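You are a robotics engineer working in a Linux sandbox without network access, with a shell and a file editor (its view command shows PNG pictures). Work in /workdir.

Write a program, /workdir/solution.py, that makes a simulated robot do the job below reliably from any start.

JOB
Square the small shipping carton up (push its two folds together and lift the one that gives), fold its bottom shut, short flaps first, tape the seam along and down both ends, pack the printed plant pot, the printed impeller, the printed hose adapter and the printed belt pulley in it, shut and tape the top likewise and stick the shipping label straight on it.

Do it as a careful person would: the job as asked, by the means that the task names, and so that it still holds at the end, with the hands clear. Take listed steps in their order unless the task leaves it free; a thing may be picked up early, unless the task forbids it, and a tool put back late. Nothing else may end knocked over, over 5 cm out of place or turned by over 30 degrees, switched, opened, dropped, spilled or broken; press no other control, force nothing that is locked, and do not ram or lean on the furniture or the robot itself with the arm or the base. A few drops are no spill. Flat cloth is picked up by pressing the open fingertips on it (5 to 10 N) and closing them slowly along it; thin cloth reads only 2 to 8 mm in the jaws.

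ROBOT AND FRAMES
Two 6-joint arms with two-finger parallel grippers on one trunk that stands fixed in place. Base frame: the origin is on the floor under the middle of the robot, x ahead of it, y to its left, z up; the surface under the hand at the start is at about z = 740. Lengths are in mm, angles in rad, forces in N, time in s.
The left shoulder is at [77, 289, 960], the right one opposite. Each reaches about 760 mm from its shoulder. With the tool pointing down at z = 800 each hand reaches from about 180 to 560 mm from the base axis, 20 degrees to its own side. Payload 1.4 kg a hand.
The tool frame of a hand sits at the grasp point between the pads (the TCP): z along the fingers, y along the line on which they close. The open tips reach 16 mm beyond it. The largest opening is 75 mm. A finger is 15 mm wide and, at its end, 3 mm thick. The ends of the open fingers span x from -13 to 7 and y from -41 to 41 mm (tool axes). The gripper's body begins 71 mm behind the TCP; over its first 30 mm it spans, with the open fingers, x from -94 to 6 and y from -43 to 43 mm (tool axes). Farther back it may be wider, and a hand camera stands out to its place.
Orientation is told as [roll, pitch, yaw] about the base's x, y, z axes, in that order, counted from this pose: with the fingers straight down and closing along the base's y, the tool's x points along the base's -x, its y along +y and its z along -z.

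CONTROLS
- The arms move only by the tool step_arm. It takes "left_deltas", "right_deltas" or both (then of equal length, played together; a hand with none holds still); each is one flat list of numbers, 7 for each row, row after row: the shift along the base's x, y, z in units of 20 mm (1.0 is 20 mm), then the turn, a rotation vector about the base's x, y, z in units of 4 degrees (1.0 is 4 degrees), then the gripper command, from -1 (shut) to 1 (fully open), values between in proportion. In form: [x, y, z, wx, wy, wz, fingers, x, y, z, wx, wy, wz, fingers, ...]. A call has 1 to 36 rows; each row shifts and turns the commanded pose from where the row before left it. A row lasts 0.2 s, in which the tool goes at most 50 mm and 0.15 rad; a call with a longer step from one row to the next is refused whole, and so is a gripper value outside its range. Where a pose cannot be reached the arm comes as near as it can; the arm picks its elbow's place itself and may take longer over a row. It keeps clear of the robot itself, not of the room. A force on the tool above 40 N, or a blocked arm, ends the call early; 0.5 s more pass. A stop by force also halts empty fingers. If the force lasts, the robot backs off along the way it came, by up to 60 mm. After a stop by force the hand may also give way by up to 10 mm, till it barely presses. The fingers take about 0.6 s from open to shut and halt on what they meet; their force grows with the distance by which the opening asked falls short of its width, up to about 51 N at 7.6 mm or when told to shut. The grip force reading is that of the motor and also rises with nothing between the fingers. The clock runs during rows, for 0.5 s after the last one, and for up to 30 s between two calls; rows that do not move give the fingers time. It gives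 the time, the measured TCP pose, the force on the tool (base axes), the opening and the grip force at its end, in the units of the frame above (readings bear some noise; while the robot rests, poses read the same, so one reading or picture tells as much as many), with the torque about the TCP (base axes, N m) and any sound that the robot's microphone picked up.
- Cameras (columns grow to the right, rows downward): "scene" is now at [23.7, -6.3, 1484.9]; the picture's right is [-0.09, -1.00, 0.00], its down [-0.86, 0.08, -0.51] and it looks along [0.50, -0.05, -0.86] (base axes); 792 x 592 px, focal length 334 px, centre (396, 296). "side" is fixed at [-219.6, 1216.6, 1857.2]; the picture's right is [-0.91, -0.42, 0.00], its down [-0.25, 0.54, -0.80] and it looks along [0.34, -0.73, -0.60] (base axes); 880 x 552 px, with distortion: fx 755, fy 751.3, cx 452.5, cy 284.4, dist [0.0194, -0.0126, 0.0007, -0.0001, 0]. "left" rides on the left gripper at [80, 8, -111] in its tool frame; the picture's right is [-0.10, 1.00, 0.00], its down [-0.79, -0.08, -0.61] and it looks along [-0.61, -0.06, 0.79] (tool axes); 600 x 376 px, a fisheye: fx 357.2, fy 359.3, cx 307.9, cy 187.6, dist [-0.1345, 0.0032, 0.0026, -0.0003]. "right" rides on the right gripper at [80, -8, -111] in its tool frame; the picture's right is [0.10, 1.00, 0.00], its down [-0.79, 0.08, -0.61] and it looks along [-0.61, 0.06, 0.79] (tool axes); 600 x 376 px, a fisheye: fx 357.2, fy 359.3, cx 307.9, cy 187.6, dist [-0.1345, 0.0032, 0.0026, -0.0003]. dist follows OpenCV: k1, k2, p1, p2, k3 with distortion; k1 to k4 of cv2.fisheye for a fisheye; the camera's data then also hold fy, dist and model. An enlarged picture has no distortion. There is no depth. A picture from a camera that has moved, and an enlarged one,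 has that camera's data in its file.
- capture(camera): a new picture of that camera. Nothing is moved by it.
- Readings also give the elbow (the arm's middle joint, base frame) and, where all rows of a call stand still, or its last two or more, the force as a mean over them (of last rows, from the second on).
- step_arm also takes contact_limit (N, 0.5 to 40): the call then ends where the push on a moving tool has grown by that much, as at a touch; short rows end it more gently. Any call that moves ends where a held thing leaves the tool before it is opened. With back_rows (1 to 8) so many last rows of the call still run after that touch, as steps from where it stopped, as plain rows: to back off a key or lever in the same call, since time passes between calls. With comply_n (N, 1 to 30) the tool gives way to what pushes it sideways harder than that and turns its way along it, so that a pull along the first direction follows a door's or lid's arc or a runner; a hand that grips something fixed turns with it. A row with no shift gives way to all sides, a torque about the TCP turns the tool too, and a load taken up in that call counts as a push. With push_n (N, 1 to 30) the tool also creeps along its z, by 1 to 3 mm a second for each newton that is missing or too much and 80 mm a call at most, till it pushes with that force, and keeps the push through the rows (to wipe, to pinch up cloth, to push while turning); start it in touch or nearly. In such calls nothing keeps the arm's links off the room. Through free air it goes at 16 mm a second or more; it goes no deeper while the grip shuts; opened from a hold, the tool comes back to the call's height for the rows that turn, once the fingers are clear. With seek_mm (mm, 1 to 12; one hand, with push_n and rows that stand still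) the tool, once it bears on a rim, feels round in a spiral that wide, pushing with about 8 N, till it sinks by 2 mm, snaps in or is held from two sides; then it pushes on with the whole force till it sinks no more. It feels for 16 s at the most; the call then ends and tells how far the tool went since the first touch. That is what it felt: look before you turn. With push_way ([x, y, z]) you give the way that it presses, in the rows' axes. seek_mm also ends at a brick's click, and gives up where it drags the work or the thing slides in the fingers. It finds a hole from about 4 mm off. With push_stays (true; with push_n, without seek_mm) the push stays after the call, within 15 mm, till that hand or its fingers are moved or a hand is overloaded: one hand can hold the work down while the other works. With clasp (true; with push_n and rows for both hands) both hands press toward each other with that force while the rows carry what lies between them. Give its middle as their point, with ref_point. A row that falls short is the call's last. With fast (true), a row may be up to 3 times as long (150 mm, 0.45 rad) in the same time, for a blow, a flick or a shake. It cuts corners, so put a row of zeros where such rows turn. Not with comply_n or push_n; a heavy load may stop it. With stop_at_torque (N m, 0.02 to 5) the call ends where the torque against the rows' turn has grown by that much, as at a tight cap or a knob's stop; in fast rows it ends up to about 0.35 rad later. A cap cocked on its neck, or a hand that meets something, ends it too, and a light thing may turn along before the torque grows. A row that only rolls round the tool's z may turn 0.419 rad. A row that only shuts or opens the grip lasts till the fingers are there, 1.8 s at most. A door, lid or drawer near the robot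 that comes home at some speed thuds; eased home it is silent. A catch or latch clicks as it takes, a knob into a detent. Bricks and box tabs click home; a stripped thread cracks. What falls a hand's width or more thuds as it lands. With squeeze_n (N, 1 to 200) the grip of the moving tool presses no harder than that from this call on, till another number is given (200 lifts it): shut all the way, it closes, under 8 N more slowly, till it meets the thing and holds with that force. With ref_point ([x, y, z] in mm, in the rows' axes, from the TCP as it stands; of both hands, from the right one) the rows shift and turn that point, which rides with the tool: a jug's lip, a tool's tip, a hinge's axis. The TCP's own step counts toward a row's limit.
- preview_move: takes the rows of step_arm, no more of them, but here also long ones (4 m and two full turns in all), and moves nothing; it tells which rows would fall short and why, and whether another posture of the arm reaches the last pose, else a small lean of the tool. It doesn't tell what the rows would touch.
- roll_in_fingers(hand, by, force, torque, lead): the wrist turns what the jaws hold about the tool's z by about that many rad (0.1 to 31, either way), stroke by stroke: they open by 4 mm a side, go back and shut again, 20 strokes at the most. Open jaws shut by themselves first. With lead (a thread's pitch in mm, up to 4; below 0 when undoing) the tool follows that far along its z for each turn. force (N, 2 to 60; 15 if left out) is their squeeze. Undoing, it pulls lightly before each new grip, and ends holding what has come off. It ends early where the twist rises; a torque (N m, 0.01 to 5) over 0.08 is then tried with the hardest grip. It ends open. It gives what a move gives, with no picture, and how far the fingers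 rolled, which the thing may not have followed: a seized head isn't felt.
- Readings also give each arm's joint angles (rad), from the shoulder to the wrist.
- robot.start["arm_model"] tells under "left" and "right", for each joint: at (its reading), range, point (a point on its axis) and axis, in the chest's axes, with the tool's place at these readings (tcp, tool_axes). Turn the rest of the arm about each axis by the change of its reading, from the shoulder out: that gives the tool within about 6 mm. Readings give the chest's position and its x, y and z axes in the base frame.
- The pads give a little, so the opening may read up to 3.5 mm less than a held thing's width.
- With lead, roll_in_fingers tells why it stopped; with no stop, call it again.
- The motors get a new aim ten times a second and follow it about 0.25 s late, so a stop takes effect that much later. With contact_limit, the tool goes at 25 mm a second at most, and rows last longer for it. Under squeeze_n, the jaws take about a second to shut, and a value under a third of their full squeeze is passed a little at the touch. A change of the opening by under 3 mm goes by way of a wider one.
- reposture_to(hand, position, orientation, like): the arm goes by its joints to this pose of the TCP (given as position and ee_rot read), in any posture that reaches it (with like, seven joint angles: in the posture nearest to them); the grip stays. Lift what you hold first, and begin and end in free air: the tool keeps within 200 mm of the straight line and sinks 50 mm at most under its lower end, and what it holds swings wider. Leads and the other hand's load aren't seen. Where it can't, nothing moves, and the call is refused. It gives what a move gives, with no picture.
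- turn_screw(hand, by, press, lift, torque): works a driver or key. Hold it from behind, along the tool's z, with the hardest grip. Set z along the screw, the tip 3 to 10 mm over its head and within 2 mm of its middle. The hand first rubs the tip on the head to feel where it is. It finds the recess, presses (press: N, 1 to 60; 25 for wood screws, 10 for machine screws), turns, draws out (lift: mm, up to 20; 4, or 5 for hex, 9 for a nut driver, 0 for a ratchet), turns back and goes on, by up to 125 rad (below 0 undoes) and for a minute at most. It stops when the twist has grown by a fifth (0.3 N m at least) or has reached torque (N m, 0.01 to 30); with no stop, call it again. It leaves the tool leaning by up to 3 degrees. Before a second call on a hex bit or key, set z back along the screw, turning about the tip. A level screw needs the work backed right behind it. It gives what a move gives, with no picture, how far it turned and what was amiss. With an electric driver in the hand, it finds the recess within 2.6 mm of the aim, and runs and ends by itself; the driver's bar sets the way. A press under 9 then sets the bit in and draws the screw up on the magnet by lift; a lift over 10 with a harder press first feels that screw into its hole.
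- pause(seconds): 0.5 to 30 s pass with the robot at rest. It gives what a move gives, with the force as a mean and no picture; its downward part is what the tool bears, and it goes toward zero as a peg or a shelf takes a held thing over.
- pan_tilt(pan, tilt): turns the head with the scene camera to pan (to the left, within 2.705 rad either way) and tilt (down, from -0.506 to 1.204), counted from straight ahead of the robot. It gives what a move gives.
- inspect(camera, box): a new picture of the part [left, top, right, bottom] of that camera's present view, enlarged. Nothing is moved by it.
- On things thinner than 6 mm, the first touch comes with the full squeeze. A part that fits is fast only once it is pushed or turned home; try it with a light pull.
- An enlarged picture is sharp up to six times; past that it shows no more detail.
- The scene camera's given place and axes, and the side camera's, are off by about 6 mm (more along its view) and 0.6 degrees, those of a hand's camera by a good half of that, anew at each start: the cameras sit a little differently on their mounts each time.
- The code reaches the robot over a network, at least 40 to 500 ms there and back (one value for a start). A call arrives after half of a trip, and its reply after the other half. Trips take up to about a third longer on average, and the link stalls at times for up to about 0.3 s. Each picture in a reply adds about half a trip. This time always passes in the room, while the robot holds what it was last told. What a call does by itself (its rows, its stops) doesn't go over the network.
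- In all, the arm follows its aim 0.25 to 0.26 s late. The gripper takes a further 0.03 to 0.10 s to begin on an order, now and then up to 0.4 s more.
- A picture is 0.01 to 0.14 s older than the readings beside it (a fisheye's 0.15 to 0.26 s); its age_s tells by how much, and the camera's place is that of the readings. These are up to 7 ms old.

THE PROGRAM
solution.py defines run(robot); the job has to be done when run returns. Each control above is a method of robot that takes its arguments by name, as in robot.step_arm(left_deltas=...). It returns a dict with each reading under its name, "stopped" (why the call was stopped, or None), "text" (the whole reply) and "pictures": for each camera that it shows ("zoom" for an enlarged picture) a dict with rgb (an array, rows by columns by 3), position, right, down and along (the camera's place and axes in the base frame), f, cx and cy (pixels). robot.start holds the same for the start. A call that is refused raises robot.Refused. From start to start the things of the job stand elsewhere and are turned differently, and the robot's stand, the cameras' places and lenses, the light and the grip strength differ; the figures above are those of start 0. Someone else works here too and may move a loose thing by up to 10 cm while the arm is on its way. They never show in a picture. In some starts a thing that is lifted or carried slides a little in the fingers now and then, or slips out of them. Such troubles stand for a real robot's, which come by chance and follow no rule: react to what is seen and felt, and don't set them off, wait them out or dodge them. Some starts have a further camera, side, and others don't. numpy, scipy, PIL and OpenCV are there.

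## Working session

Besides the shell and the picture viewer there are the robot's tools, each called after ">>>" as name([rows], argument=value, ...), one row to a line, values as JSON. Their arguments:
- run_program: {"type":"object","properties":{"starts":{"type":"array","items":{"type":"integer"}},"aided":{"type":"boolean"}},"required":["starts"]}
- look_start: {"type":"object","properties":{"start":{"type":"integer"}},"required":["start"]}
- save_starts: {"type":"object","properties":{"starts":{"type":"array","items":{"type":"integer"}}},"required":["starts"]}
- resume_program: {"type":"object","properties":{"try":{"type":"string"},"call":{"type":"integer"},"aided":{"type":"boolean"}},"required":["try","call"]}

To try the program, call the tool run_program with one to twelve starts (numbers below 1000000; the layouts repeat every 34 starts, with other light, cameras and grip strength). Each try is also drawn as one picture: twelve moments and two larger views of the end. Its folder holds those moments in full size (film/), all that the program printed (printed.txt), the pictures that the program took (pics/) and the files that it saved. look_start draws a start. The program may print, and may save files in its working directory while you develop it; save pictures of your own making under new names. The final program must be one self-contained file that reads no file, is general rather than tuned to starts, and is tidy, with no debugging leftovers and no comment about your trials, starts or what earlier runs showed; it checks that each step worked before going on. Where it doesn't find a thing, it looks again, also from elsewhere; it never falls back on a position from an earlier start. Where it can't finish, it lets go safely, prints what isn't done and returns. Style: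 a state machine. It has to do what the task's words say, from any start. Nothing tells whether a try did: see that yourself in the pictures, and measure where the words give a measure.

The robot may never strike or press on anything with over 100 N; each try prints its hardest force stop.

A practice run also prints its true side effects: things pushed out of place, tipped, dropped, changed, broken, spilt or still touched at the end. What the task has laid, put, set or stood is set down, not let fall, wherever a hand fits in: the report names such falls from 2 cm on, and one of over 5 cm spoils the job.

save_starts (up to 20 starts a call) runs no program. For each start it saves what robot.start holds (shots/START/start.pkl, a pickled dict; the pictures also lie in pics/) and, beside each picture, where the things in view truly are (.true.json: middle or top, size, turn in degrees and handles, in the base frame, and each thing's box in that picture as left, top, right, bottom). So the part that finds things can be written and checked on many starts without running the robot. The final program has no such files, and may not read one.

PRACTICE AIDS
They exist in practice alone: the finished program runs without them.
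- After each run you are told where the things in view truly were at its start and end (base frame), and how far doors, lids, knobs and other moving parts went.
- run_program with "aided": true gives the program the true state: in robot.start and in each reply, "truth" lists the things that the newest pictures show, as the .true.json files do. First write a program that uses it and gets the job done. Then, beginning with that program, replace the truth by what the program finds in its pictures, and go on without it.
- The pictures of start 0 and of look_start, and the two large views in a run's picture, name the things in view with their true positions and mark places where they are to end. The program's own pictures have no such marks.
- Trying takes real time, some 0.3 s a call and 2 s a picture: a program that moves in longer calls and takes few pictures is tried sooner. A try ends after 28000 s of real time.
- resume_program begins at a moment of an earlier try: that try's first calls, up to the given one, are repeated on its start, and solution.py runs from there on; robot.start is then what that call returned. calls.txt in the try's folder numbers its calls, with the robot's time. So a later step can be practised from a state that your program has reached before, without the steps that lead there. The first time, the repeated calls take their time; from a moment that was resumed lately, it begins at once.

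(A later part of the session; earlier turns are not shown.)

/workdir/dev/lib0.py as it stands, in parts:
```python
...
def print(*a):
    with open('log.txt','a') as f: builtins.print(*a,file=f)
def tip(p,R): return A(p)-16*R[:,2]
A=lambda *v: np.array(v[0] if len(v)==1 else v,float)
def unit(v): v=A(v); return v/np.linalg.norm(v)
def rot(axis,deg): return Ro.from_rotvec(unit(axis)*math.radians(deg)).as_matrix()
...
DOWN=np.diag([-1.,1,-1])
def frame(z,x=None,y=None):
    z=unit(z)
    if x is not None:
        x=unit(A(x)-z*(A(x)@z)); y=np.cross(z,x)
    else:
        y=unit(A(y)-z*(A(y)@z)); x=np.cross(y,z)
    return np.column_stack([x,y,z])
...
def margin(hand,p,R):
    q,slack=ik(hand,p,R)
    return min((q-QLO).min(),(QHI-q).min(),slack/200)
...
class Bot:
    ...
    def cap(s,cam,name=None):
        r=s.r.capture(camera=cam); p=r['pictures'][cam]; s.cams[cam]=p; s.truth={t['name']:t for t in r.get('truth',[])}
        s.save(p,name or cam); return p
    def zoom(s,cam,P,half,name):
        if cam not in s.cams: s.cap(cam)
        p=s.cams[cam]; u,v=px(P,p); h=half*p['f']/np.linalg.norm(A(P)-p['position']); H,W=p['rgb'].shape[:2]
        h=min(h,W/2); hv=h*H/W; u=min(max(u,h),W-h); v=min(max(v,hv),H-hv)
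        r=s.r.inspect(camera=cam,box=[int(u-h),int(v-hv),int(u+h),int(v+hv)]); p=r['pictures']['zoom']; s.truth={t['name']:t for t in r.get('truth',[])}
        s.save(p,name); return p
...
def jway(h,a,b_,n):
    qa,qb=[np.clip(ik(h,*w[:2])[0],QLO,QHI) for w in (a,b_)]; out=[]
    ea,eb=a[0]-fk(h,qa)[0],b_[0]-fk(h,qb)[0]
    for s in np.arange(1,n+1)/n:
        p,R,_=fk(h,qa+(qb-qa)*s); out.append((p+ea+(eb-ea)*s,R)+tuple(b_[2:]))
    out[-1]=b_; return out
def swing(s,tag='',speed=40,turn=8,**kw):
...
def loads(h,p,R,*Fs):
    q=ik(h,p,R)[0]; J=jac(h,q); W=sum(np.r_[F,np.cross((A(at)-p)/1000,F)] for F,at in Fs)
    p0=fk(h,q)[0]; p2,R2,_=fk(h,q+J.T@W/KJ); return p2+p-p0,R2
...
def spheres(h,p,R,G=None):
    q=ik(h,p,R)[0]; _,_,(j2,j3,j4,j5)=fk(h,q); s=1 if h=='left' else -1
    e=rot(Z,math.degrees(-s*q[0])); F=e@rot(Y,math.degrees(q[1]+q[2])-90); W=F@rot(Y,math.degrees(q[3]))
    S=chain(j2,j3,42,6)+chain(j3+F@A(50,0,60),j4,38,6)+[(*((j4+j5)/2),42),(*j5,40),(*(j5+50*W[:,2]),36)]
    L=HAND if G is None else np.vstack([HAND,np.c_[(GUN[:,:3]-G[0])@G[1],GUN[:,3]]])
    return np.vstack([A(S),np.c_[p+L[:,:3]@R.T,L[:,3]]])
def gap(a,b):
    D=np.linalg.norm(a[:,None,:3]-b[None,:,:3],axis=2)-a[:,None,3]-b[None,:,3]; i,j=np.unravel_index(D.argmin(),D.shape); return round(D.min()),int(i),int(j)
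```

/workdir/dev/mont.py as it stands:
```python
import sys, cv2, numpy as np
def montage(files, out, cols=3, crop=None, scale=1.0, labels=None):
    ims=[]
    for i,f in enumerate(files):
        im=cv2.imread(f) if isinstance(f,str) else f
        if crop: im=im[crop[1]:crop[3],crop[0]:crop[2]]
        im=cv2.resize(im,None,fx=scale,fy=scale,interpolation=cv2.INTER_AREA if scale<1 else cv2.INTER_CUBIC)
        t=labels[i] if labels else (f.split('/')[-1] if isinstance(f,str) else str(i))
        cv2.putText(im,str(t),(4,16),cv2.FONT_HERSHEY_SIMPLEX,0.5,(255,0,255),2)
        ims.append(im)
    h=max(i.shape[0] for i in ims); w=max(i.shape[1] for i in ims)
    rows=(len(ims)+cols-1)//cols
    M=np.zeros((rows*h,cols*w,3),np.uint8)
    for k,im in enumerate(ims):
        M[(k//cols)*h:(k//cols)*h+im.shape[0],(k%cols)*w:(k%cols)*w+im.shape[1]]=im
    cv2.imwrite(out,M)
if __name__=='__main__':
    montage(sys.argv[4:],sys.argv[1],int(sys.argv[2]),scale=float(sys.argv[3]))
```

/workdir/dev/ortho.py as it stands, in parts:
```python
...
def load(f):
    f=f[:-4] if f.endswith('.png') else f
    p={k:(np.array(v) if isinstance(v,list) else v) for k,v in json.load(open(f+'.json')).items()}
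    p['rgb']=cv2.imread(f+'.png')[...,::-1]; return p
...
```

View /workdir/start0/pics/000_scene.png

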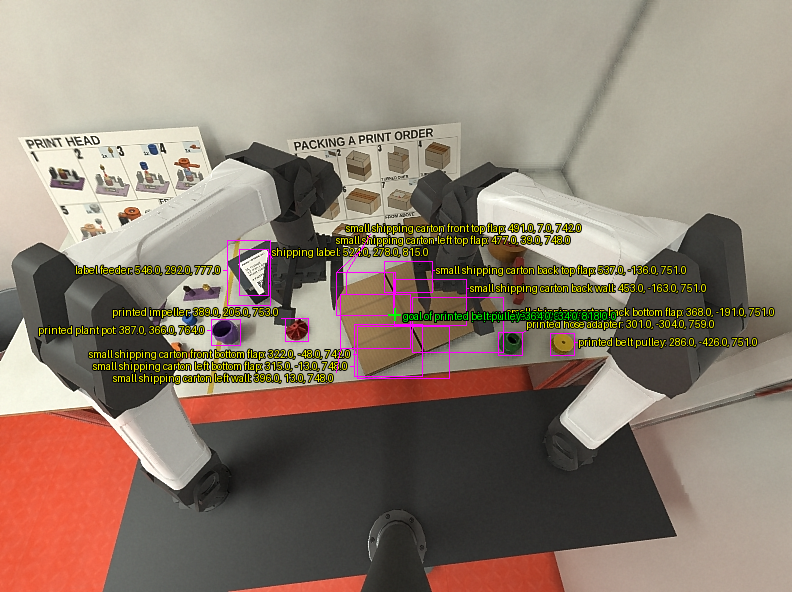

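```bash
cd /workdir && ls runs/031_start8 runs/031_start8/film | head -120; cat dev/s_far.py; cat dev/dry.py; ls src; tail -30 runs/031_start8/calls.txt | cut -c1-200
```

```text
runs/031_start8:
01_scene.json
01_scene.png
02_z.json
02_z.png
03_z.json
03_z.png
04_z.json
04_z.png
05_z.json
05_z.png
06_z.json
06_z.png
07_z.json
07_z.png
08_z.json
08_z.png
09_z.json
09_z.png
10_z.json
10_z.png
11_scene.json
11_scene.png
12_z.json
12_z.png
13_z.json
13_z.png
14_z.json
14_z.png
15_z.json
15_z.png
16_z.json
16_z.png
17_z.json
17_z.png
18_z.json
18_z.png
19_z.json
19_z.png
20_z.json
20_z.png
21_z.json
21_z.png
22_z.json
22_z.png
23_z.json
23_z.png
24_z.json
24_z.png
25_z.json
25_z.png
26_z.json
26_z.png
27_z.json
27_z.png
28_z.json
28_z.png
29_z.json
29_z.png
30_z.json
30_z.png
31_left.json
31_left.png
32_z.json
32_z.png
33_z.json
33_z.png
34_z.json
34_z.png
35_z.json
35_z.png
36_z.json
36_z.png
37_z.json
37_z.png
38_z.json
38_z.png
39_z.json
39_z.png
40_z.json
40_z.png
41_z.json
41_z.png
42_z.json
42_z.png
43_z.json
43_z.png
44_scene.json
44_scene.png
45_z.json
45_z.png
46_z.json
46_z.png
47_z.json
47_z.png
48_z.json
48_z.png
49_side.json
49_side.png
50_z.json
50_z.png
51_z.json
51_z.png
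52_z.json
52_z.png
53_z.json
53_z.png
54_z.json
54_z.png
55_z.json
55_z.png
calls.txt
film
film.png
log.txt
pics
printed.txt
rec.pkl
solution.py

exec(open('/workdir/dev/lib0.py').read().replace("def print(","def _p("))
def grasp(al,flip,gx): return A(gx,-17,-4),frame(A(math.sin(math.radians(al)),0,-math.cos(math.radians(al))),y=(0,-1 if flip else 1,0))
G=grasp(10,1,-42)
def gun(c,t,H,s,h,lam):
    l=math.radians(lam); gx=-math.cos(l)*Z-math.sin(l)*t; gy=-math.cos(l)*t+math.sin(l)*Z
    Rg=np.column_stack([gx,gy,np.cross(gx,gy)]); O=c+s*t+(H+h)*Z-Rg@A(142,-51,0); return O+Rg@G[0],Rg@G[1]
def hold(c,t,H,s,d,tilt,az,h=0):
    w=rot(Z,az)@X; R=frame(-math.cos(math.radians(tilt))*Z+math.sin(math.radians(tilt))*w,x=-w); return tip(c+s*t+d*np.cross(t,Z)+(H+h)*Z,R),R
if __name__=='__main__':
 for H in (921,848):
  for gam in (100,110,120,130,140):
    for c in ((410,-20),(450,-20),(410,-70),(450,-70),(490,-70),(450,-120)):
        c=A(*c,0); t=rot(Z,gam)@X
        m=[margin('right',*gun(c,t,H,*w)) for w in ((-135,-45,-15),(0,10,0),(100,10,20),(140,0,52),(124,-55,52))]
        S=[spheres('right',*gun(c,t,H,*w),G) for w in ((140,0,52),(124,-55,52))]
        best=max((min(min(gap(spheres('left',*P),x)[0] for x in S),margin('left',*P)*200),s,d,tl,az) for s in (-20,20,50) for d in (0,45) for tl in (20,30,40) for az in (-30,-50,-70,-90) for P in [hold(c,t,H,s,d,tl,az)])
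        print(H,gam,c[:2],' '.join('%5.2f'%x for x in m),'hold',round(best[0]),best[1:])
"""runs solution.py against a robot that follows its commands exactly"""
import sys, os, pickle, shutil, copy, numpy as np, cv2
from scipy.spatial.transform import Rotation as Ro
shutil.rmtree('/tmp/dry',ignore_errors=True); os.makedirs('/tmp/dry'); os.chdir('/tmp/dry')
g={'__name__':'sol'}; exec(compile(open('/workdir/solution.py').read(),'solution.py','exec'),g)
class Fake:
    class Refused(Exception): pass
    def __init__(s):
        R=g['RESUME']; s.pics={}; s.truth=[]
        if R:
            f=open('/workdir/runs/%s/rec.pkl'%R[0],'rb')
            for _ in range(R[1]+1):
                n,k,r=pickle.load(f)
                if not isinstance(r,dict): continue
                if 'left_position' in r: s.st={k:v for k,v in r.items() if k!='pictures'}
                for c,p in r['pictures'].items(): s.pics[c]=p
                if r['pictures']: s.truth=list({t['name']:t for t in s.truth+r.get('truth',[])}.values())
            s.pics={c:{**p,'rgb':cv2.imdecode(p['rgb'],-1)} for c,p in s.pics.items()}
            s.start=None
        else:
            s.start=pickle.load(open('/workdir/shots/%s/start.pkl'%sys.argv[1],'rb')); s.st=dict(s.start); s.pics=dict(s.start['pictures'])
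        s.st['text']=''; s.st['stopped']=None; s.st['pictures']={}
    def step_arm(s,**kw):
        st=dict(s.st)
        for h in ('left','right'):
            if h+'_deltas' not in kw: continue
            rows=np.array(kw[h+'_deltas']).reshape(-1,7); p=np.array(st[h+'_position'],float); R=Ro.from_euler('xyz',st[h+'_ee_rot']); worst=9
            assert len(rows)<=36
            for r in rows:
                assert np.linalg.norm(r[:3])<=2.5 and np.linalg.norm(r[3:6])*4<=8.59,r
                p=p+r[:3]*20; R=Ro.from_rotvec(np.radians(r[3:6]*4))*R
                worst=min(worst,g['margin'](h,p,R.as_matrix()@g['DOWN']))
            if worst<0.03: g['print']('   DRY margin',h,round(worst,2))
            st[h+'_position']=p; st[h+'_ee_rot']=R.as_euler('xyz'); st[h+'_gripper_width']=(rows[-1,6]+1)*37.5
        st['time_s']+=len(rows)*.2+.7; s.st=st; return st
    def capture(s,camera): return {**s.st,'pictures':{camera:s.pics.get(camera,s.pics['scene'])},'truth':s.truth}
    def inspect(s,camera,box): return {**s.st,'pictures':{'zoom':s.pics.get('zoom',s.pics['scene'])},'truth':s.truth}
    def __getattr__(s,n): return lambda **k: s.st
g['run'](Fake())
t=open('log.txt').read(); t=t[t.find('==== live'):] if '==== live' in t else t
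L=t.split('\n'); out=[]
for i,l in enumerate(L):
    if l.startswith('#'):
        if i and not L[i-1].startswith(('#','   carton','====')): out.append(l[:l.find('|')])
    elif not l.startswith('   carton'): out.append(l)
print('\n'.join(x[:200] for x in out[-40:])); print('last:',[l for l in L if l.startswith('#')][-1][:40])
122 257.3 s step_arm
123 259.6 s step_arm
124 261.0 s step_arm
125 264.3 s step_arm
126 264.6 s inspect
127 269.7 s step_arm
128 270.0 s inspect
129 270.4 s capture
130 274.0 s step_arm
131 277.8 s step_arm
132 280.0 s step_arm
133 283.1 s step_arm
134 286.0 s step_arm
135 289.0 s step_arm
136 289.2 s inspect
137 292.3 s step_arm
138 292.6 s inspect
139 297.1 s step_arm
140 297.4 s inspect
141 300.9 s step_arm
142 304.5 s step_arm
143 304.8 s inspect
144 312.9 s step_arm
145 317.1 s step_arm
146 317.3 s inspect
147 325.3 s step_arm
148 325.5 s inspect
149 329.0 s step_arm
150 331.0 s step_arm
151 332.6 s step_arm
```

```bash
cd /workdir && python3 dev/mont.py view/a.png 2 0.8 runs/031_start8/49_side.png runs/031_start8/55_z.png runs/031_start8/53_z.png runs/031_start8/film/$(ls runs/031_start8/film | tail -1); cat runs/031_start8/printed.txt | cut -c1-600 | head -40
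```

```text
(no output)
```

View /workdir/view/a.png

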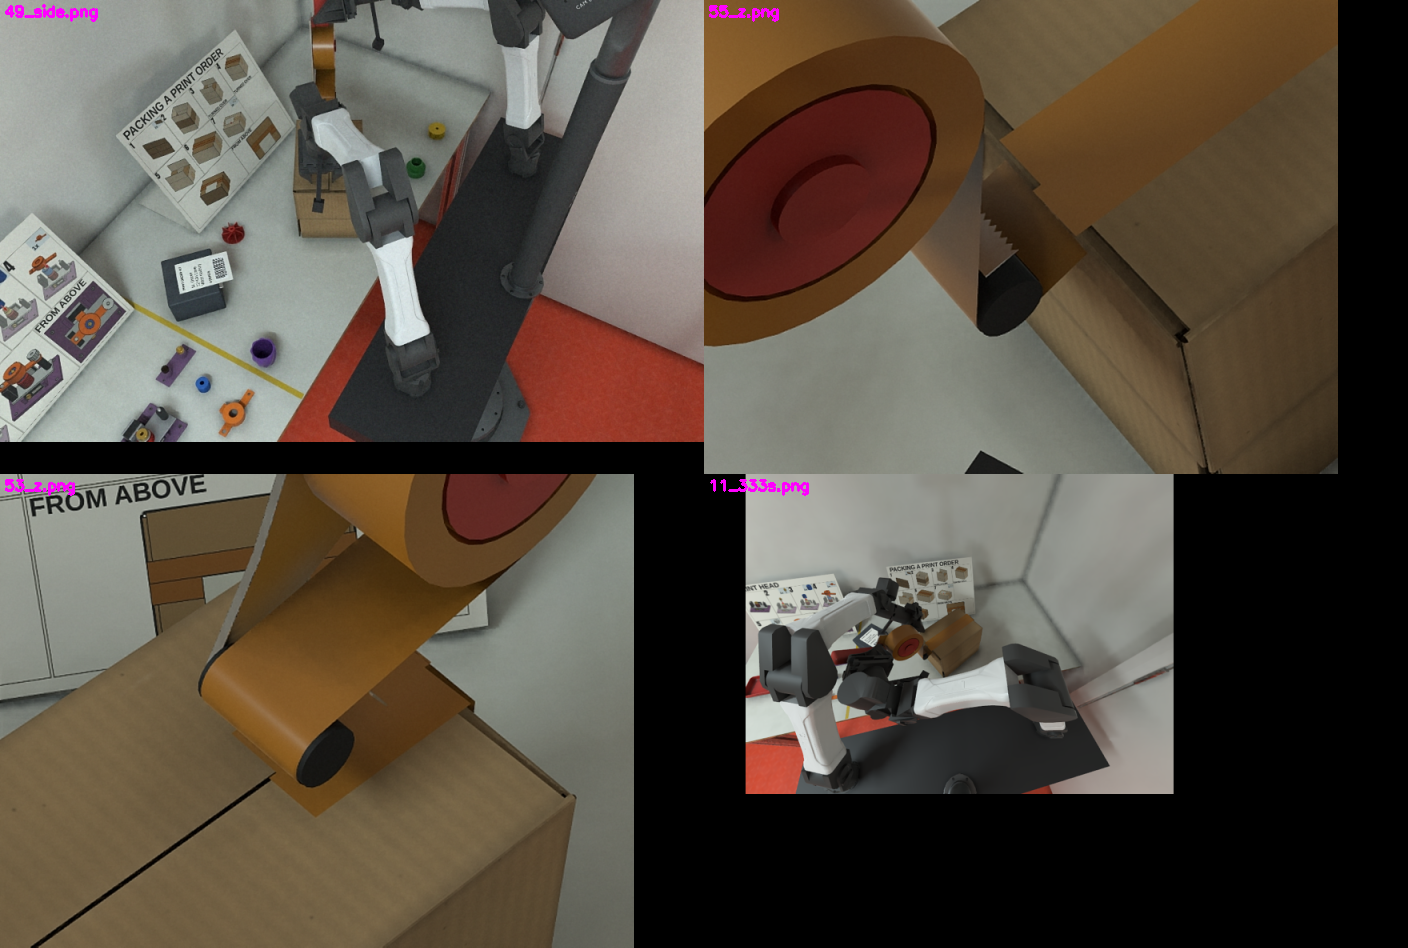

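```bash
cd /workdir && cat dev/prev.py | tail -40; python3 -c "
import pickle
d=pickle.load(open('runs/032_start8/prev.pkl','rb')); print(len(d)); print(d[0]); print(d[5])
"; cat dev/s_pinch.py | head -30
```

```text
def run(robot):
    b=Bot(robot); rng=np.random.default_rng(int(robot.start['time_s']*10)); out=[]
    b.swing('park',left=(A(300,380,1000),DOWN),right=(A(300,-380,1000),DOWN))
    def rows(h,w):
        cur=b.cmd[h]; r=[]
        for p,R in jway(h,cur,w,12): r+=[*((p-cur[0])/20),*(np.degrees(Ro.from_matrix(R@cur[1].T).as_rotvec())/4),0]; cur=(p,R)
        return [float(x) for x in r]
    import pickle
    while len(out)<260:
        W={}
        for h,s in (('left',1),('right',-1)):
            while True:
                q=rng.uniform(A(-.2,-.3,.6,-1.4,.4,-1.9),A(1.5,1.2,2.8,1.4,2.7,1.9)); p,R,_=fk(h,q)
                if 150<p[0]<560 and 790<p[2]<1150 and abs(p[1])<260 and R[2,2]<.25: break
            W[h]=(p,R)
        g=gap(spheres('left',*W['left']),spheres('right',*W['right']))[0]
        if not -15<g<45: continue
        J={h:jway(h,b.cmd[h],W[h],12) for h in W}
        if min(gap(spheres('left',*l),spheres('right',*r))[0] for l,r in zip(J['left'][:-1],J['right'][:-1]))<g+8: continue
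        r=robot.preview_move(left_deltas=rows('left',W['left']),right_deltas=rows('right',W['right']))
        out.append((W,g,r['text']))
        if len(out)<4: print(list(r),r['text'])
    pickle.dump(out,open('prev.pkl','wb'))
260
({'left': (array([249.61616503, 220.76291946, 858.38180069]), array([[ 0.65792329,  0.33512808,  0.67440797],
       [-0.15638463, -0.81520739,  0.55765649],
       [ 0.73666871, -0.47236224, -0.48393505]])), 'right': (array([298.05727037,  97.67201203, 929.52014715]), array([[-0.88666896, -0.04828153,  0.45987722],
       [ 0.29499752,  0.70679396,  0.64297648],
       [-0.35608233,  0.70576992, -0.61244934]]))}, 11, "left hand would fall short: row 9, 10, 11, 12 (row 9: the arm would meet the robot's body; short by 3.0 mm and 0.052 rad; no clear posture reaches the last pose from here)\nright hand would fall short: row 12 (row 12: the arm would meet the other arm; short by 25.0 mm and 0.052 rad; another posture of the arm reaches the last pose)")
({'left': (array([237.2519835 ,  -4.35015053, 855.49380412]), array([[-0.79488895, -0.59680931, -0.10940844],
       [-0.04208927,  0.23411889, -0.97129647],
       [ 0.60529336, -0.76746791, -0.21121778]])), 'right': (array([ 209.29289553,  122.66904343, 1034.60413589]), array([[ 0.85261268, -0.17443211, -0.49256984],
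       [ 0.41008189, -0.36086366,  0.83762179],
       [-0.32385869, -0.91616093, -0.23614549]]))}, 29, 'left hand would fall short: row 12 (row 12: the arm would meet the other arm; short by 23.0 mm and 0.087 rad; another posture of the arm reaches the last pose)\nright hand would fall short: row 12 (row 12: the arm would meet the other arm; short by 10.0 mm and 0.052 rad; another posture of the arm reaches the last pose)')
exec(open('/workdir/dev/lib0.py').read().replace("def print(","def _p("))
def pinch(c,gam,H,sg,a,psi,r=48,s=80,end=1,xs=1):
    t=rot(Z,gam)@X; n=np.cross(t,Z); o=sg*n; a=math.radians(a); d=math.cos(a)*Z-math.sin(a)*o; ps=math.radians(psi)
    R=frame(-math.sin(ps)*end*t-math.cos(ps)*d,x=xs*(-math.sin(ps)*d+math.cos(ps)*end*t))
    return A(*c,H)+74.5*o+r*d+end*s*t,R
if __name__=='__main__':
  for H in (917,845):
    print('H',H)
    for gam in (90,100,110,120,130,140):
        out=[]
        for c in ((400,0),(400,-60),(440,0),(440,-60),(480,0),(480,-60),(440,-120)):
            o=[]
            for sg in (1,-1):
                best=max((min(margin('left',*pinch(c,gam,H,sg,a,psi)) for a in (0,25,50,75)),psi) for psi in range(50,96,5))
                o.append('%5.2f/%d'%best)
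            out.append(' '.join(o))
        print(gam,' | '.join(out))
```

```bash
cd /workdir && cat > dev/prev2.py <<'EOF'
def run(robot):
    b=Bot(robot); import pickle
    b.swing('park',left=(A(330,430,1000),frame(A(.3,0,-1),x=-X)),right=(A(300,-380,1000),DOWN))
    def grasp(al,flip,gx): return A(gx,-17,-4),frame(A(math.sin(math.radians(al)),0,-math.cos(math.radians(al))),y=(0,-1 if flip else 1,0))
    G=grasp(10,1,-42)
    def gun(c,t,H,s,h,lam,F):
        l=math.radians(lam); gx=-math.cos(l)*Z-math.sin(l)*t; gy=-math.cos(l)*t+math.sin(l)*Z
        Rg=np.column_stack([gx,gy,np.cross(gx,gy)]); P=c+s*t+(H+h)*Z; O=P-Rg@A(142,-51,0); p,R=O+Rg@G[0],Rg@G[1]
        return loads('right',p,R,(5.5*Z,O+Rg@A(25,-5,-3)),(A(F),P)),margin('right',p,R)
    def hold(c,t,H,s,d,tilt,az,F):
        w=rot(Z,az)@X; R=frame(-math.cos(math.radians(tilt))*Z+math.sin(math.radians(tilt))*w,x=-w); P=c+s*t+d*np.cross(t,Z)+H*Z
        return loads('left',tip(P,R),R,(F,P)),margin('left',tip(P,R),R)
    def rows(h,w,n=12):
        cur=b.cmd[h]; r=[]
        for p,R in jway(h,cur,w,n): r+=[*((p-cur[0])/20),*(np.degrees(Ro.from_matrix(R@cur[1].T).as_rotvec())/4),0]; cur=(p,R)
        return [float(x) for x in r]
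    def pv(L,R):
        r=robot.preview_move(left_deltas=[0.]*84+rows('left',L),right_deltas=rows('right',R)+[0.]*84)['text']
        return 'ok' if 'every row' in r else 'arm' if 'other arm' in r else 'body' if 'body' in r else 'reach'
    for H in (921,848):
      for gam in (115,125,135):
        for c in ((450,-70),(450,-120)):
          for lam in (50,62):
            c_=A(*c,0); t=rot(Z,gam)@X; W=[gun(c_,t,H,124,h,lam,-6.5*t) for h in (-14,-55)]
            m=min(min(w[1],margin('right',*w[0])) for w in W); S=[spheres('right',*w[0],G) for w in W]; cand=[]
            for s in (-30,0,30,60):
              for d in (0,30,55):
                for tl in (15,30,45):
                  for az in (-40,-60,-80,-100,-120):
                    L,ml=hold(c_,t,H,s,d,tl,az,-13*Z+3*t); ml=min(ml,margin('left',*L))
                    if ml<.06: continue
                    SL=spheres('left',*L); cand.append((min(gap(SL,x) for x in S),round(ml,2),s,d,tl,az,L))
            cand.sort(key=lambda x:-x[0][0]); o=''
            for k in cand[:9:4]:
                L=k[-1]; o+=f' | {k[:-1]} '+pv(L,W[0][0])+'/'+pv((L[0]-25*unit(A(1,.5,0)),L[1]),W[0][0])
            print(H,gam,c,lam,'m%.2f'%m,pv(b.cmd['left'],W[1][0]),o)
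EOF
NODRY=1 ./mk prev2
```

```text
None
21:58:02
```

>>> run_program(starts=[8])

```text
start 8: the program ran to its end; ended at 52 s after 169 calls; force stops 0; side effects: none; picture: runs/033_start8/film.png
truly, at the start (base frame, mm): small shipping carton middle [424.0, -26.0, 742.0], turned -79.0 degrees; printed plant pot middle [364.0, 359.0, 764.0], turned -7.0 degrees; small shipping carton inside top [380.0, -34.0, 818.0], turned -79.0 degrees; printed impeller middle [611.0, 130.0, 753.0], turned 91.0 degrees; printed hose adapter middle [311.0, -262.0, 759.0], turned 70.0 degrees; printed belt pulley middle [319.0, -412.0, 751.0], turned -21.0 degrees; shipping label middle [567.0, 278.0, 815.0], turned -43.0 degrees; small shipping carton back bottom flap middle [365.0, -190.0, 751.0], turned to 0.0 degrees (shut 90.0, open 0.0); cooling duct middle [355.0, 482.0, 750.0], turned -90.0 degrees; steel thumb nut middle [350.0, 600.0, 749.0], turned -90.0 degrees; small shipping carton back wall middle [452.0, -173.0, 751.0], turned to 178.0 degrees (shut 90.0, open 0.0); silicone heater cover middle [440.0, 470.0, 751.0], turned -90.0 degrees; small shipping carton front bottom flap middle [337.0, -43.0, 742.0], turned to 0.0 degrees (shut 90.0, open 0.0); small shipping carton left bottom flap middle [334.0, -7.0, 748.0], turned to 0.0 degrees (shut 90.0, open 0.0); clogged nozzle middle [520.0, 484.0, 764.0], turned -90.0 degrees; small shipping carton back top flap middle [539.0, -157.0, 751.0], turned to 0.0 degrees (shut 90.0, open 0.0)
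truly, at the end (base frame, mm): small shipping carton middle [424.0, -26.0, 742.0], turned -79.0 degrees; printed plant pot middle [364.0, 359.0, 764.0], turned -7.0 degrees; small shipping carton inside top [380.0, -34.0, 818.0], turned -79.0 degrees; printed impeller middle [611.0, 130.0, 753.0], turned 91.0 degrees; printed hose adapter middle [311.0, -262.0, 759.0], turned 70.0 degrees; printed belt pulley middle [319.0, -412.0, 751.0], turned -21.0 degrees; shipping label middle [567.0, 278.0, 815.0], turned -43.0 degrees; cooling duct middle [355.0, 482.0, 750.0], turned -90.0 degrees; silicone heater cover middle [440.0, 470.0, 751.0], turned -90.0 degrees; new nozzle middle [520.0, 436.0, 764.0], turned -90.0 degrees; steel thumb nut middle [350.0, 600.0, 749.0], turned -90.0 degrees; clogged nozzle middle [520.0, 484.0, 764.0], turned -90.0 degrees; small shipping carton back bottom flap middle [365.0, -190.0, 751.0], turned to 0.0 degrees (shut 90.0, open 0.0); small shipping carton back wall middle [452.0, -173.0, 751.0], turned to 178.0 degrees (shut 90.0, open 0.0); label feeder middle [585.0, 297.0, 777.0], turned -43.0 degrees; red tape gun middle [555.0, -354.0, 769.0], turned -5.0 degrees
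truly, parts that move: small shipping carton back bottom flap turns from 90 (shut) to 0 (open) degrees: 0 at the start, 0 to 0 on the way, 0 at the end; small shipping carton back wall turns from 90 (shut) to 0 (open) degrees: 178 at the start, 178 to 178 on the way, 178 at the end; small shipping carton front bottom flap turns from 90 (shut) to 0 (open) degrees: 0 at the start, 0 to 0 on the way, 0 at the end; small shipping carton left bottom flap turns from 90 (shut) to 0 (open) degrees: 0 at the start, 0 to 0 on the way, 0 at the end; small shipping carton back top flap turns from 90 (shut) to 0 (open) degrees: 0 at the start, 0 to 0 on the way, 0 at the end
```

```bash
cd /workdir && ./lg 60
```

```text
runs/033_start8 21:59:53
#1 [2] park | l 330,432,1000 e 0,2,0 r 0,0,0 F 0,-1,0 w75.0 | r 302,-381,999 e 2,-1,-1 r 0,0,0 F 3,0,3 w75.0 
921 115 (450, -70) 50 m0.42 ok  | ((-6, 7, 18), 0.34, 30, 55, 45, -80) arm/arm | ((-18, 6, 18), 0.24, 0, 55, 45, -80) arm/arm | ((-23, 20, 45), 0.31, 0, 30, 45, -80) arm/arm
921 115 (450, -70) 62 m0.36 ok  | ((-12, 20, 44), 0.44, 60, 55, 45, -80) arm/arm | ((-24, 20, 45), 0.42, 30, 30, 45, -80) arm/arm | ((-30, 12, 42), 0.5, 30, 55, 45, -60) arm/arm
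921 115 (450, -120) 50 m0.46 ok  | ((-15, 22, 44), 0.18, 60, 55, 30, -60) arm/arm | ((-21, 18, 44), 0.2, 60, 30, 45, -100) arm/arm | ((-25, 5, 19), 0.09, 30, 30, 45, -100) arm/arm
921 115 (450, -120) 62 m0.39 ok  | ((-2, 5, 18), 0.24, 30, 55, 45, -80) arm/arm | ((-20, 5, 18), 0.12, 60, 55, 45, -100) arm/arm | ((-27, 12, 40), 0.21, 60, 55, 30, -40) arm/arm
921 125 (450, -70) 50 m0.56 ok  | ((9, 18, 44), 0.26, 60, 55, 45, -100) arm/arm | ((-7, 18, 44), 0.51, 60, 55, 45, -80) ok/arm | ((-10, 18, 39), 0.27, 60, 55, 30, -80) arm/arm
921 125 (450, -70) 62 m0.48 ok  | ((11, 18, 45), 0.39, 30, 55, 45, -80) ok/ok | ((-4, 4, 18), 0.28, 0, 55, 45, -80) arm/arm | ((-9, 4, 18), 0.24, 30, 55, 30, -60) arm/arm
921 125 (450, -120) 50 m0.59 ok  | ((7, 6, 33), 0.19, 60, 55, 45, -100) ok/ok | ((-9, 20, 44), 0.24, 60, 55, 30, -60) ok/arm | ((-16, 7, 33), 0.3, 0, 55, 45, -60) arm/arm
921 125 (450, -120) 62 m0.50 ok  | ((13, 18, 45), 0.29, 30, 55, 45, -80) ok/ok | ((-5, 10, 41), 0.3, 0, 55, 45, -60) arm/arm | ((-9, 5, 33), 0.17, -30, 55, 45, -60) arm/arm
921 135 (450, -70) 50 m0.71 ok  | ((15, 18, 44), 0.33, 60, 55, 45, -100) ok/ok | ((2, 5, 33), 0.34, -30, 55, 45, -60) arm/arm | ((0, 18, 44), 0.57, 60, 55, 45, -80) ok/ok
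921 135 (450, -70) 62 m0.61 ok  | ((20, 18, 39), 0.33, 60, 55, 45, -100) ok/ok | ((6, 20, 46), 0.29, 30, 55, 30, -60) ok/ok | ((1, 4, 33), 0.25, 30, 30, 45, -100) ok/ok
921 135 (450, -120) 50 m0.58 ok  | ((25, 18, 39), 0.12, 30, 55, 45, -100) ok/ok | ((8, 5, 33), 0.07, -30, 55, 45, -80) ok/ok | ((3, 18, 44), 0.47, 60, 55, 45, -80) ok/ok
921 135 (450, -120) 62 m0.53 ok  | ((21, 18, 39), 0.25, 60, 55, 45, -100) ok/ok | ((10, 18, 46), 0.34, 0, 55, 45, -60) ok/ok | ((7, 20, 46), 0.16, 30, 55, 30, -60) ok/ok
848 115 (450, -70) 50 m0.42 ok  | ((-5, 18, 44), 0.32, 60, 55, 45, -100) arm/arm | ((-17, 4, 14), 0.23, 30, 55, 30, -80) arm/arm | ((-21, 5, 18), 0.2, 0, 30, 45, -100) arm/arm
848 115 (450, -70) 62 m0.36 ok  | ((-5, 3, 14), 0.32, 60, 55, 45, -100) arm/arm | ((-18, 3, 14), 0.36, 0, 55, 45, -80) arm/arm | ((-21, 4, 18), 0.12, 60, 30, 45, -120) arm/arm
848 115 (450, -120) 50 m0.46 ok  | ((-1, 18, 46), 0.24, 0, 55, 45, -80) arm/arm | ((-14, 18, 39), 0.1, 60, 55, 30, -100) arm/arm | ((-17, 5, 18), 0.11, 30, 55, 30, -80) arm/arm
848 115 (450, -120) 62 m0.39 ok  | ((0, 10, 41), 0.24, 0, 55, 45, -80) arm/arm | ((-6, 18, 45), 0.1, 60, 55, 30, -100) arm/arm | ((-14, 22, 45), 0.19, 30, 55, 30, -60) arm/arm
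848 125 (450, -70) 50 m0.56 ok  | ((10, 5, 18), 0.27, -30, 55, 45, -80) arm/arm | ((0, 18, 46), 0.22, 0, 30, 45, -100) arm/arm | ((-4, 18, 39), 0.18, 60, 30, 45, -120) arm/arm
848 125 (450, -70) 62 m0.48 ok  | ((18, 18, 39), 0.27, 30, 55, 45, -100) ok/ok | ((4, 18, 46), 0.22, 0, 30, 45, -100) arm/ok | ((0, 18, 39), 0.18, 60, 30, 45, -120) arm/ok
848 125 (450, -120) 50 m0.51 ok  | ((12, 18, 39), 0.18, 30, 55, 45, -100) arm/ok | ((-1, 18, 46), 0.16, 30, 55, 30, -80) arm/arm | ((-8, 12, 42), 0.55, 30, 55, 45, -60) arm/arm
848 125 (450, -120) 62 m0.37 ok  | ((21, 18, 39), 0.18, 30, 55, 45, -100) ok/ok | ((7, 20, 44), 0.41, 30, 55, 45, -80) ok/ok | ((1, 22, 45), 0.1, 0, 55, 30, -60) arm/arm
848 135 (450, -70) 50 m0.47 ok  | ((18, 4, 33), 0.17, 60, 55, 45, -120) ok/ok | ((11, 5, 33), 0.19, 0, 55, 45, -100) ok/ok | ((4, 5, 33), 0.2, 0, 55, 30, -80) ok/ok
848 135 (450, -70) 62 m0.32 ok  | ((26, 3, 33), 0.3, -30, 55, 45, -80) ok/ok | ((17, 18, 46), 0.44, 0, 55, 45, -80) ok/ok | ((11, 18, 39), 0.57, 30, 55, 45, -80) ok/ok
848 135 (450, -120) 50 m0.37 ok  | ((28, 5, 33), 0.09, 60, 55, 45, -120) ok/ok | ((12, 18, 44), 0.37, 60, 55, 45, -100) ok/ok | ((3, 18, 46), 0.14, 0, 30, 45, -100) ok/ok
848 135 (450, -120) 62 m0.19 ok  | ((31, 4, 33), 0.09, 60, 55, 45, -120) ok/ok | ((18, 18, 46), 0.32, 0, 55, 45, -80) ok/ok | ((13, 18, 45), 0.08, 30, 55, 30, -100) ok/ok
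```

```bash
cd /workdir && cat > dev/survey.py <<'EOF'
def run(robot):
    b=Bot(robot); T={}
    def keep(): T.update(b.truth)
    b.swing('park',left=(A(200,440,1010),DOWN,-1),right=(A(200,-420,1010),DOWN,-1))
    robot.pan_tilt(pan=0,tilt=1.05)
    b.cap('scene'); keep()
    for P,half,n in (((470,0,760),330,'mid'),((480,300,760),330,'left'),((450,-380,760),330,'right'),((100,0,740),560,'plate')):
        b.zoom('scene',A(P),half,n); keep()
    robot.pan_tilt(pan=-.5,tilt=.9); b.cap('scene','panr'); keep()
    json.dump(T,open('truth.json','w'))
EOF
NODRY=1 ./mk survey
```

```text
None
22:01:17
```

>>> run_program(starts=[0,1,7], aided=true)

```text
start 0: the program ran to its end; ended at 8 s after 9 calls; force stops 0; side effects: none; picture: runs/034_start0/film.png
truly, at the start (base frame, mm): small shipping carton middle [407.0, -21.0, 742.0], turned -72.0 degrees; printed plant pot middle [387.0, 366.0, 764.0], turned 66.0 degrees; small shipping carton inside top [364.0, -34.0, 818.0], turned -72.0 degrees; printed impeller middle [389.0, 205.0, 753.0], turned 149.0 degrees; printed hose adapter middle [301.0, -304.0, 759.0], turned -127.0 degrees; printed belt pulley middle [286.0, -426.0, 751.0], turned -105.0 degrees; shipping label middle [524.0, 278.0, 815.0], turned -57.0 degrees; small shipping carton back bottom flap middle [368.0, -191.0, 751.0], turned to 0.0 degrees (shut 90.0, open 0.0); small shipping carton front bottom flap middle [322.0, -48.0, 742.0], turned to 0.0 degrees (shut 90.0, open 0.0); small shipping carton left bottom flap middle [315.0, -13.0, 748.0], turned to 0.0 degrees (shut 90.0, open 0.0); small shipping carton back wall middle [453.0, -163.0, 751.0], turned to 178.0 degrees (shut 90.0, open 0.0); small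 shipping carton left wall middle [396.0, 13.0, 748.0], turned to 2.0 degrees (shut 90.0, open 0.0); small shipping carton left top flap middle [477.0, 39.0, 748.0], turned to 0.0 degrees (shut 90.0, open 0.0); small shipping carton back top flap middle [537.0, -136.0, 751.0], turned to 0.0 degrees (shut 90.0, open 0.0); small shipping carton front top flap middle [491.0, 7.0, 742.0], turned to 0.0 degrees (shut 90.0, open 0.0); label feeder middle [546.0, 292.0, 777.0], turned -57.0 degrees
truly, at the end (base frame, mm): small shipping carton middle [407.0, -21.0, 742.0], turned -72.0 degrees; printed plant pot middle [387.0, 366.0, 764.0], turned 66.0 degrees; small shipping carton inside top [364.0, -34.0, 818.0], turned -72.0 degrees; printed impeller middle [389.0, 205.0, 753.0], turned 149.0 degrees; printed hose adapter middle [301.0, -304.0, 759.0], turned -127.0 degrees; printed belt pulley middle [286.0, -426.0, 751.0], turned -105.0 degrees; shipping label middle [524.0, 278.0, 815.0], turned -57.0 degrees; cooling duct middle [355.0, 482.0, 750.0], turned -90.0 degrees; steel thumb nut middle [350.0, 600.0, 749.0], turned -90.0 degrees; silicone heater cover middle [440.0, 470.0, 751.0], turned -90.0 degrees; small shipping carton right bottom flap middle [383.0, -223.0, 744.0], turned to -0.0 degrees (shut 90.0, open 0.0); small shipping carton back bottom flap middle [368.0, -191.0, 751.0], turned to 0.0 degrees (shut 90.0, open 0.0); new nozzle middle [520.0, 436.0, 764.0], turned -90.0 degrees; clogged nozzle middle [520.0, 484.0, 764.0], turned -90.0 degrees; label feeder middle [546.0, 292.0, 777.0], turned -57.0 degrees; small shipping carton back wall middle [453.0, -163.0, 751.0], turned to 178.0 degrees (shut 90.0, open 0.0)
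truly, parts that move: small shipping carton back bottom flap turns from 90 (shut) to 0 (open) degrees: 0 at the start, 0 to 0 on the way, 0 at the end; small shipping carton front bottom flap turns from 90 (shut) to 0 (open) degrees: 0 at the start, 0 to 0 on the way, 0 at the end; small shipping carton left bottom flap turns from 90 (shut) to 0 (open) degrees: 0 at the start, 0 to 0 on the way, 0 at the end; small shipping carton back wall turns from 90 (shut) to 0 (open) degrees: 178 at the start, 178 to 178 on the way, 178 at the end; small shipping carton left wall turns from 90 (shut) to 0 (open) degrees: 2 at the start, 2 to 2 on the way, 2 at the end; small shipping carton left top flap turns from 90 (shut) to 0 (open) degrees: 0 at the start, 0 to 0 on the way, 0 at the end; small shipping carton back top flap turns from 90 (shut) to 0 (open) degrees: 0 at the start, 0 to 0 on the way, 0 at the end; small shipping carton front top flap turns from 90 (shut) to 0 (open) degrees: 0 at the start, 0 to 0 on the way, 0 at the end

start 1: the program ran to its end; ended at 7 s after 9 calls; force stops 0; side effects: none; picture: runs/034_start1/film.png
truly, at the start (base frame, mm): small shipping carton middle [350.0, 69.0, 742.0], turned -3.0 degrees; printed plant pot middle [328.0, 434.0, 764.0], turned -4.0 degrees; small shipping carton inside top [347.0, 25.0, 818.0], turned -3.0 degrees; printed impeller middle [262.0, 307.0, 753.0], turned 165.0 degrees; printed hose adapter middle [394.0, -203.0, 759.0], turned -132.0 degrees; printed belt pulley middle [313.0, -378.0, 751.0], turned 34.0 degrees; shipping label middle [364.0, 294.0, 815.0], turned -72.0 degrees; small shipping carton left bottom flap middle [309.0, -13.0, 748.0], turned to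 0.0 degrees (shut 90.0, open 0.0); small shipping carton front bottom flap middle [344.0, -19.0, 742.0], turned to 0.0 degrees (shut 90.0, open 0.0); small shipping carton left wall middle [314.0, 71.0, 748.0], turned to 2.0 degrees (shut 90.0, open 0.0); small shipping carton left top flap middle [319.0, 156.0, 748.0], turned to 0.0 degrees (shut 90.0, open 0.0); small shipping carton front top flap middle [355.0, 158.0, 742.0], turned to 0.0 degrees (shut 90.0, open 0.0); label feeder middle [388.0, 302.0, 777.0], turned -72.0 degrees; small shipping carton back bottom flap middle [494.0, -28.0, 751.0], turned to 0.0 degrees (shut 90.0, open 0.0); small shipping carton back wall middle [499.0, 60.0, 751.0], turned to 178.0 degrees (shut 90.0, open 0.0); small shipping carton back top flap middle [504.0, 149.0, 751.0], turned to 0.0 degrees (shut 90.0, open 0.0)
truly, at the end (base frame, mm): small shipping carton middle [350.0, 69.0, 742.0], turned -3.0 degrees; printed plant pot middle [328.0, 434.0, 764.0], turned -4.0 degrees; small shipping carton inside top [347.0, 25.0, 818.0], turned -3.0 degrees; printed impeller middle [262.0, 307.0, 753.0], turned 165.0 degrees; printed hose adapter middle [394.0, -203.0, 759.0], turned -132.0 degrees; printed belt pulley middle [313.0, -378.0, 751.0], turned 34.0 degrees; shipping label middle [364.0, 294.0, 815.0], turned -72.0 degrees; cooling duct middle [305.0, 532.0, 750.0], turned -90.0 degrees; silicone heater cover middle [390.0, 520.0, 751.0], turned -90.0 degrees; label feeder middle [388.0, 302.0, 777.0], turned -72.0 degrees; steel thumb nut middle [300.0, 650.0, 749.0], turned -90.0 degrees; new nozzle middle [470.0, 486.0, 764.0], turned -90.0 degrees; clogged nozzle middle [470.0, 534.0, 764.0], turned -90.0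 degrees; small shipping carton left top flap middle [319.0, 156.0, 748.0], turned to 0.0 degrees (shut 90.0, open 0.0); small shipping carton front top flap middle [355.0, 158.0, 742.0], turned to 0.0 degrees (shut 90.0, open 0.0)
truly, parts that move: small shipping carton left bottom flap turns from 90 (shut) to 0 (open) degrees: 0 at the start, 0 to 0 on the way, 0 at the end; small shipping carton front bottom flap turns from 90 (shut) to 0 (open) degrees: 0 at the start, 0 to 0 on the way, 0 at the end; small shipping carton left wall turns from 90 (shut) to 0 (open) degrees: 2 at the start, 2 to 2 on the way, 2 at the end; small shipping carton left top flap turns from 90 (shut) to 0 (open) degrees: 0 at the start, 0 to 0 on the way, 0 at the end; small shipping carton front top flap turns from 90 (shut) to 0 (open) degrees: 0 at the start, 0 to 0 on the way, 0 at the end; small shipping carton back bottom flap turns from 90 (shut) to 0 (open) degrees: 0 at the start, 0 to 0 on the way, 0 at the end; small shipping carton back wall turns from 90 (shut) to 0 (open) degrees: 178 at the start, 178 to 178 on the way, 178 at the end; small shipping carton back top flap turns from 90 (shut) to 0 (open) degrees: 0 at the start, 0 to 0 on the way, 0 at the end

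start 7: the program ran to its end; ended at 6 s after 9 calls; force stops 0; side effects: none; picture: runs/034_start7/film.png
truly, at the start (base frame, mm): small shipping carton middle [519.0, -298.0, 742.0], turned -134.0 degrees; printed plant pot middle [695.0, 33.0, 764.0], turned 177.0 degrees; small shipping carton inside top [487.0, -267.0, 818.0], turned -134.0 degrees; printed impeller middle [581.0, -79.0, 753.0], turned -160.0 degrees; printed hose adapter middle [204.0, -374.0, 759.0], turned -176.0 degrees; printed belt pulley middle [158.0, -466.0, 751.0], turned 67.0 degrees; shipping label middle [765.0, -141.0, 815.0], turned -66.0 degrees; small shipping carton back bottom flap middle [351.0, -344.0, 751.0], turned to 0.0 degrees (shut 90.0, open 0.0); small shipping carton right bottom flap middle [330.0, -372.0, 744.0], turned to -0.0 degrees (shut 90.0, open 0.0); small shipping carton back wall middle [415.0, -406.0, 751.0], turned to 178.0 degrees (shut 90.0, open 0.0); small shipping carton front bottom flap middle [456.0, -236.0, 742.0], turned to 0.0 degrees (shut 90.0, open 0.0); small shipping carton left bottom flap middle [483.0, -214.0, 748.0], turned to 0.0 degrees (shut 90.0, open 0.0); small shipping carton back top flap middle [479.0, -468.0, 751.0], turned to 0.0 degrees (shut 90.0, open 0.0); small shipping carton left wall middle [544.0, -273.0, 748.0], turned to 2.0 degrees (shut 90.0, open 0.0); small shipping carton front top flap middle [583.0, -360.0, 742.0], turned to 0.0 degrees (shut 90.0, open 0.0); small shipping carton left top flap middle [605.0, -332.0, 748.0], turned to 0.0 degrees (shut 90.0, open 0.0)
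truly, at the end (base frame, mm): small shipping carton middle [519.0, -298.0, 742.0], turned -134.0 degrees; printed plant pot middle [695.0, 33.0, 764.0], turned 177.0 degrees; small shipping carton inside top [487.0, -267.0, 818.0], turned -134.0 degrees; printed impeller middle [581.0, -79.0, 753.0], turned -160.0 degrees; printed hose adapter middle [204.0, -374.0, 759.0], turned -176.0 degrees; printed belt pulley middle [158.0, -466.0, 751.0], turned 67.0 degrees; shipping label middle [765.0, -141.0, 815.0], turned -66.0 degrees; small shipping carton right bottom flap middle [330.0, -372.0, 744.0], turned to -0.0 degrees (shut 90.0, open 0.0); small shipping carton back bottom flap middle [351.0, -344.0, 751.0], turned to 0.0 degrees (shut 90.0, open 0.0); small shipping carton back wall middle [415.0, -406.0, 751.0], turned to 178.0 degrees (shut 90.0, open 0.0); red tape gun middle [321.0, -610.0, 769.0], turned -46.0 degrees; small shipping carton back top flap middle [479.0, -468.0, 751.0], turned to 0.0 degrees (shut 90.0, open 0.0); small shipping carton front bottom flap middle [456.0, -236.0, 742.0], turned to 0.0 degrees (shut 90.0, open 0.0); small shipping carton left bottom flap middle [483.0, -214.0, 748.0], turned to 0.0 degrees (shut 90.0, open 0.0)
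truly, parts that move: small shipping carton back bottom flap turns from 90 (shut) to 0 (open) degrees: 0 at the start, 0 to 0 on the way, 0 at the end; small shipping carton right bottom flap turns from 90 (shut) to 0 (open) degrees: -0 at the start, -0 to -0 on the way, -0 at the end; small shipping carton back wall turns from 90 (shut) to 0 (open) degrees: 178 at the start, 178 to 178 on the way, 178 at the end; small shipping carton front bottom flap turns from 90 (shut) to 0 (open) degrees: 0 at the start, 0 to 0 on the way, 0 at the end; small shipping carton left bottom flap turns from 90 (shut) to 0 (open) degrees: 0 at the start, 0 to 0 on the way, 0 at the end; small shipping carton back top flap turns from 90 (shut) to 0 (open) degrees: 0 at the start, 0 to 0 on the way, 0 at the end; small shipping carton left wall turns from 90 (shut) to 0 (open) degrees: 2 at the start, 2 to 2 on the way, 2 at the end; small shipping carton front top flap turns from 90 (shut) to 0 (open) degrees: 0 at the start, 0 to 0 on the way, 0 at the end
```

```bash
cd /workdir && ls -d runs/* | tail -3 && python3 dev/mont.py view/a.png 3 0.62 runs/034_start0/0*.png runs/03[56]*/01*.png  runs/036*/06*.png
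```

```text
runs/034_start0
runs/034_start1
runs/034_start7[ WARN:0@0.071] global loadsave.cpp:275 findDecoder imread_('runs/03[56]*/01*.png'): can't open/read file: check file path/integrity
Traceback (most recent call last):
  File "/workdir/dev/mont.py", line 18, in <module>
    montage(sys.argv[4:],sys.argv[1],int(sys.argv[2]),scale=float(sys.argv[3]))
    ~~~~~~~^^^^^^^^^^^^^^^^^^^^^^^^^^^^^^^^^^^^^^^^^^^^^^^^^^^^^^^^^^^^^^^^^^^^
  File "/workdir/dev/mont.py", line 7, in montage
    im=cv2.resize(im,None,fx=scale,fy=scale,interpolation=cv2.INTER_AREA if scale<1 else cv2.INTER_CUBIC)
cv2.error: OpenCV(4.12.0) /io/opencv/modules/imgproc/src/resize.cpp:4208: error: (-215:Assertion failed) !ssize.empty() in function 'resize'
```

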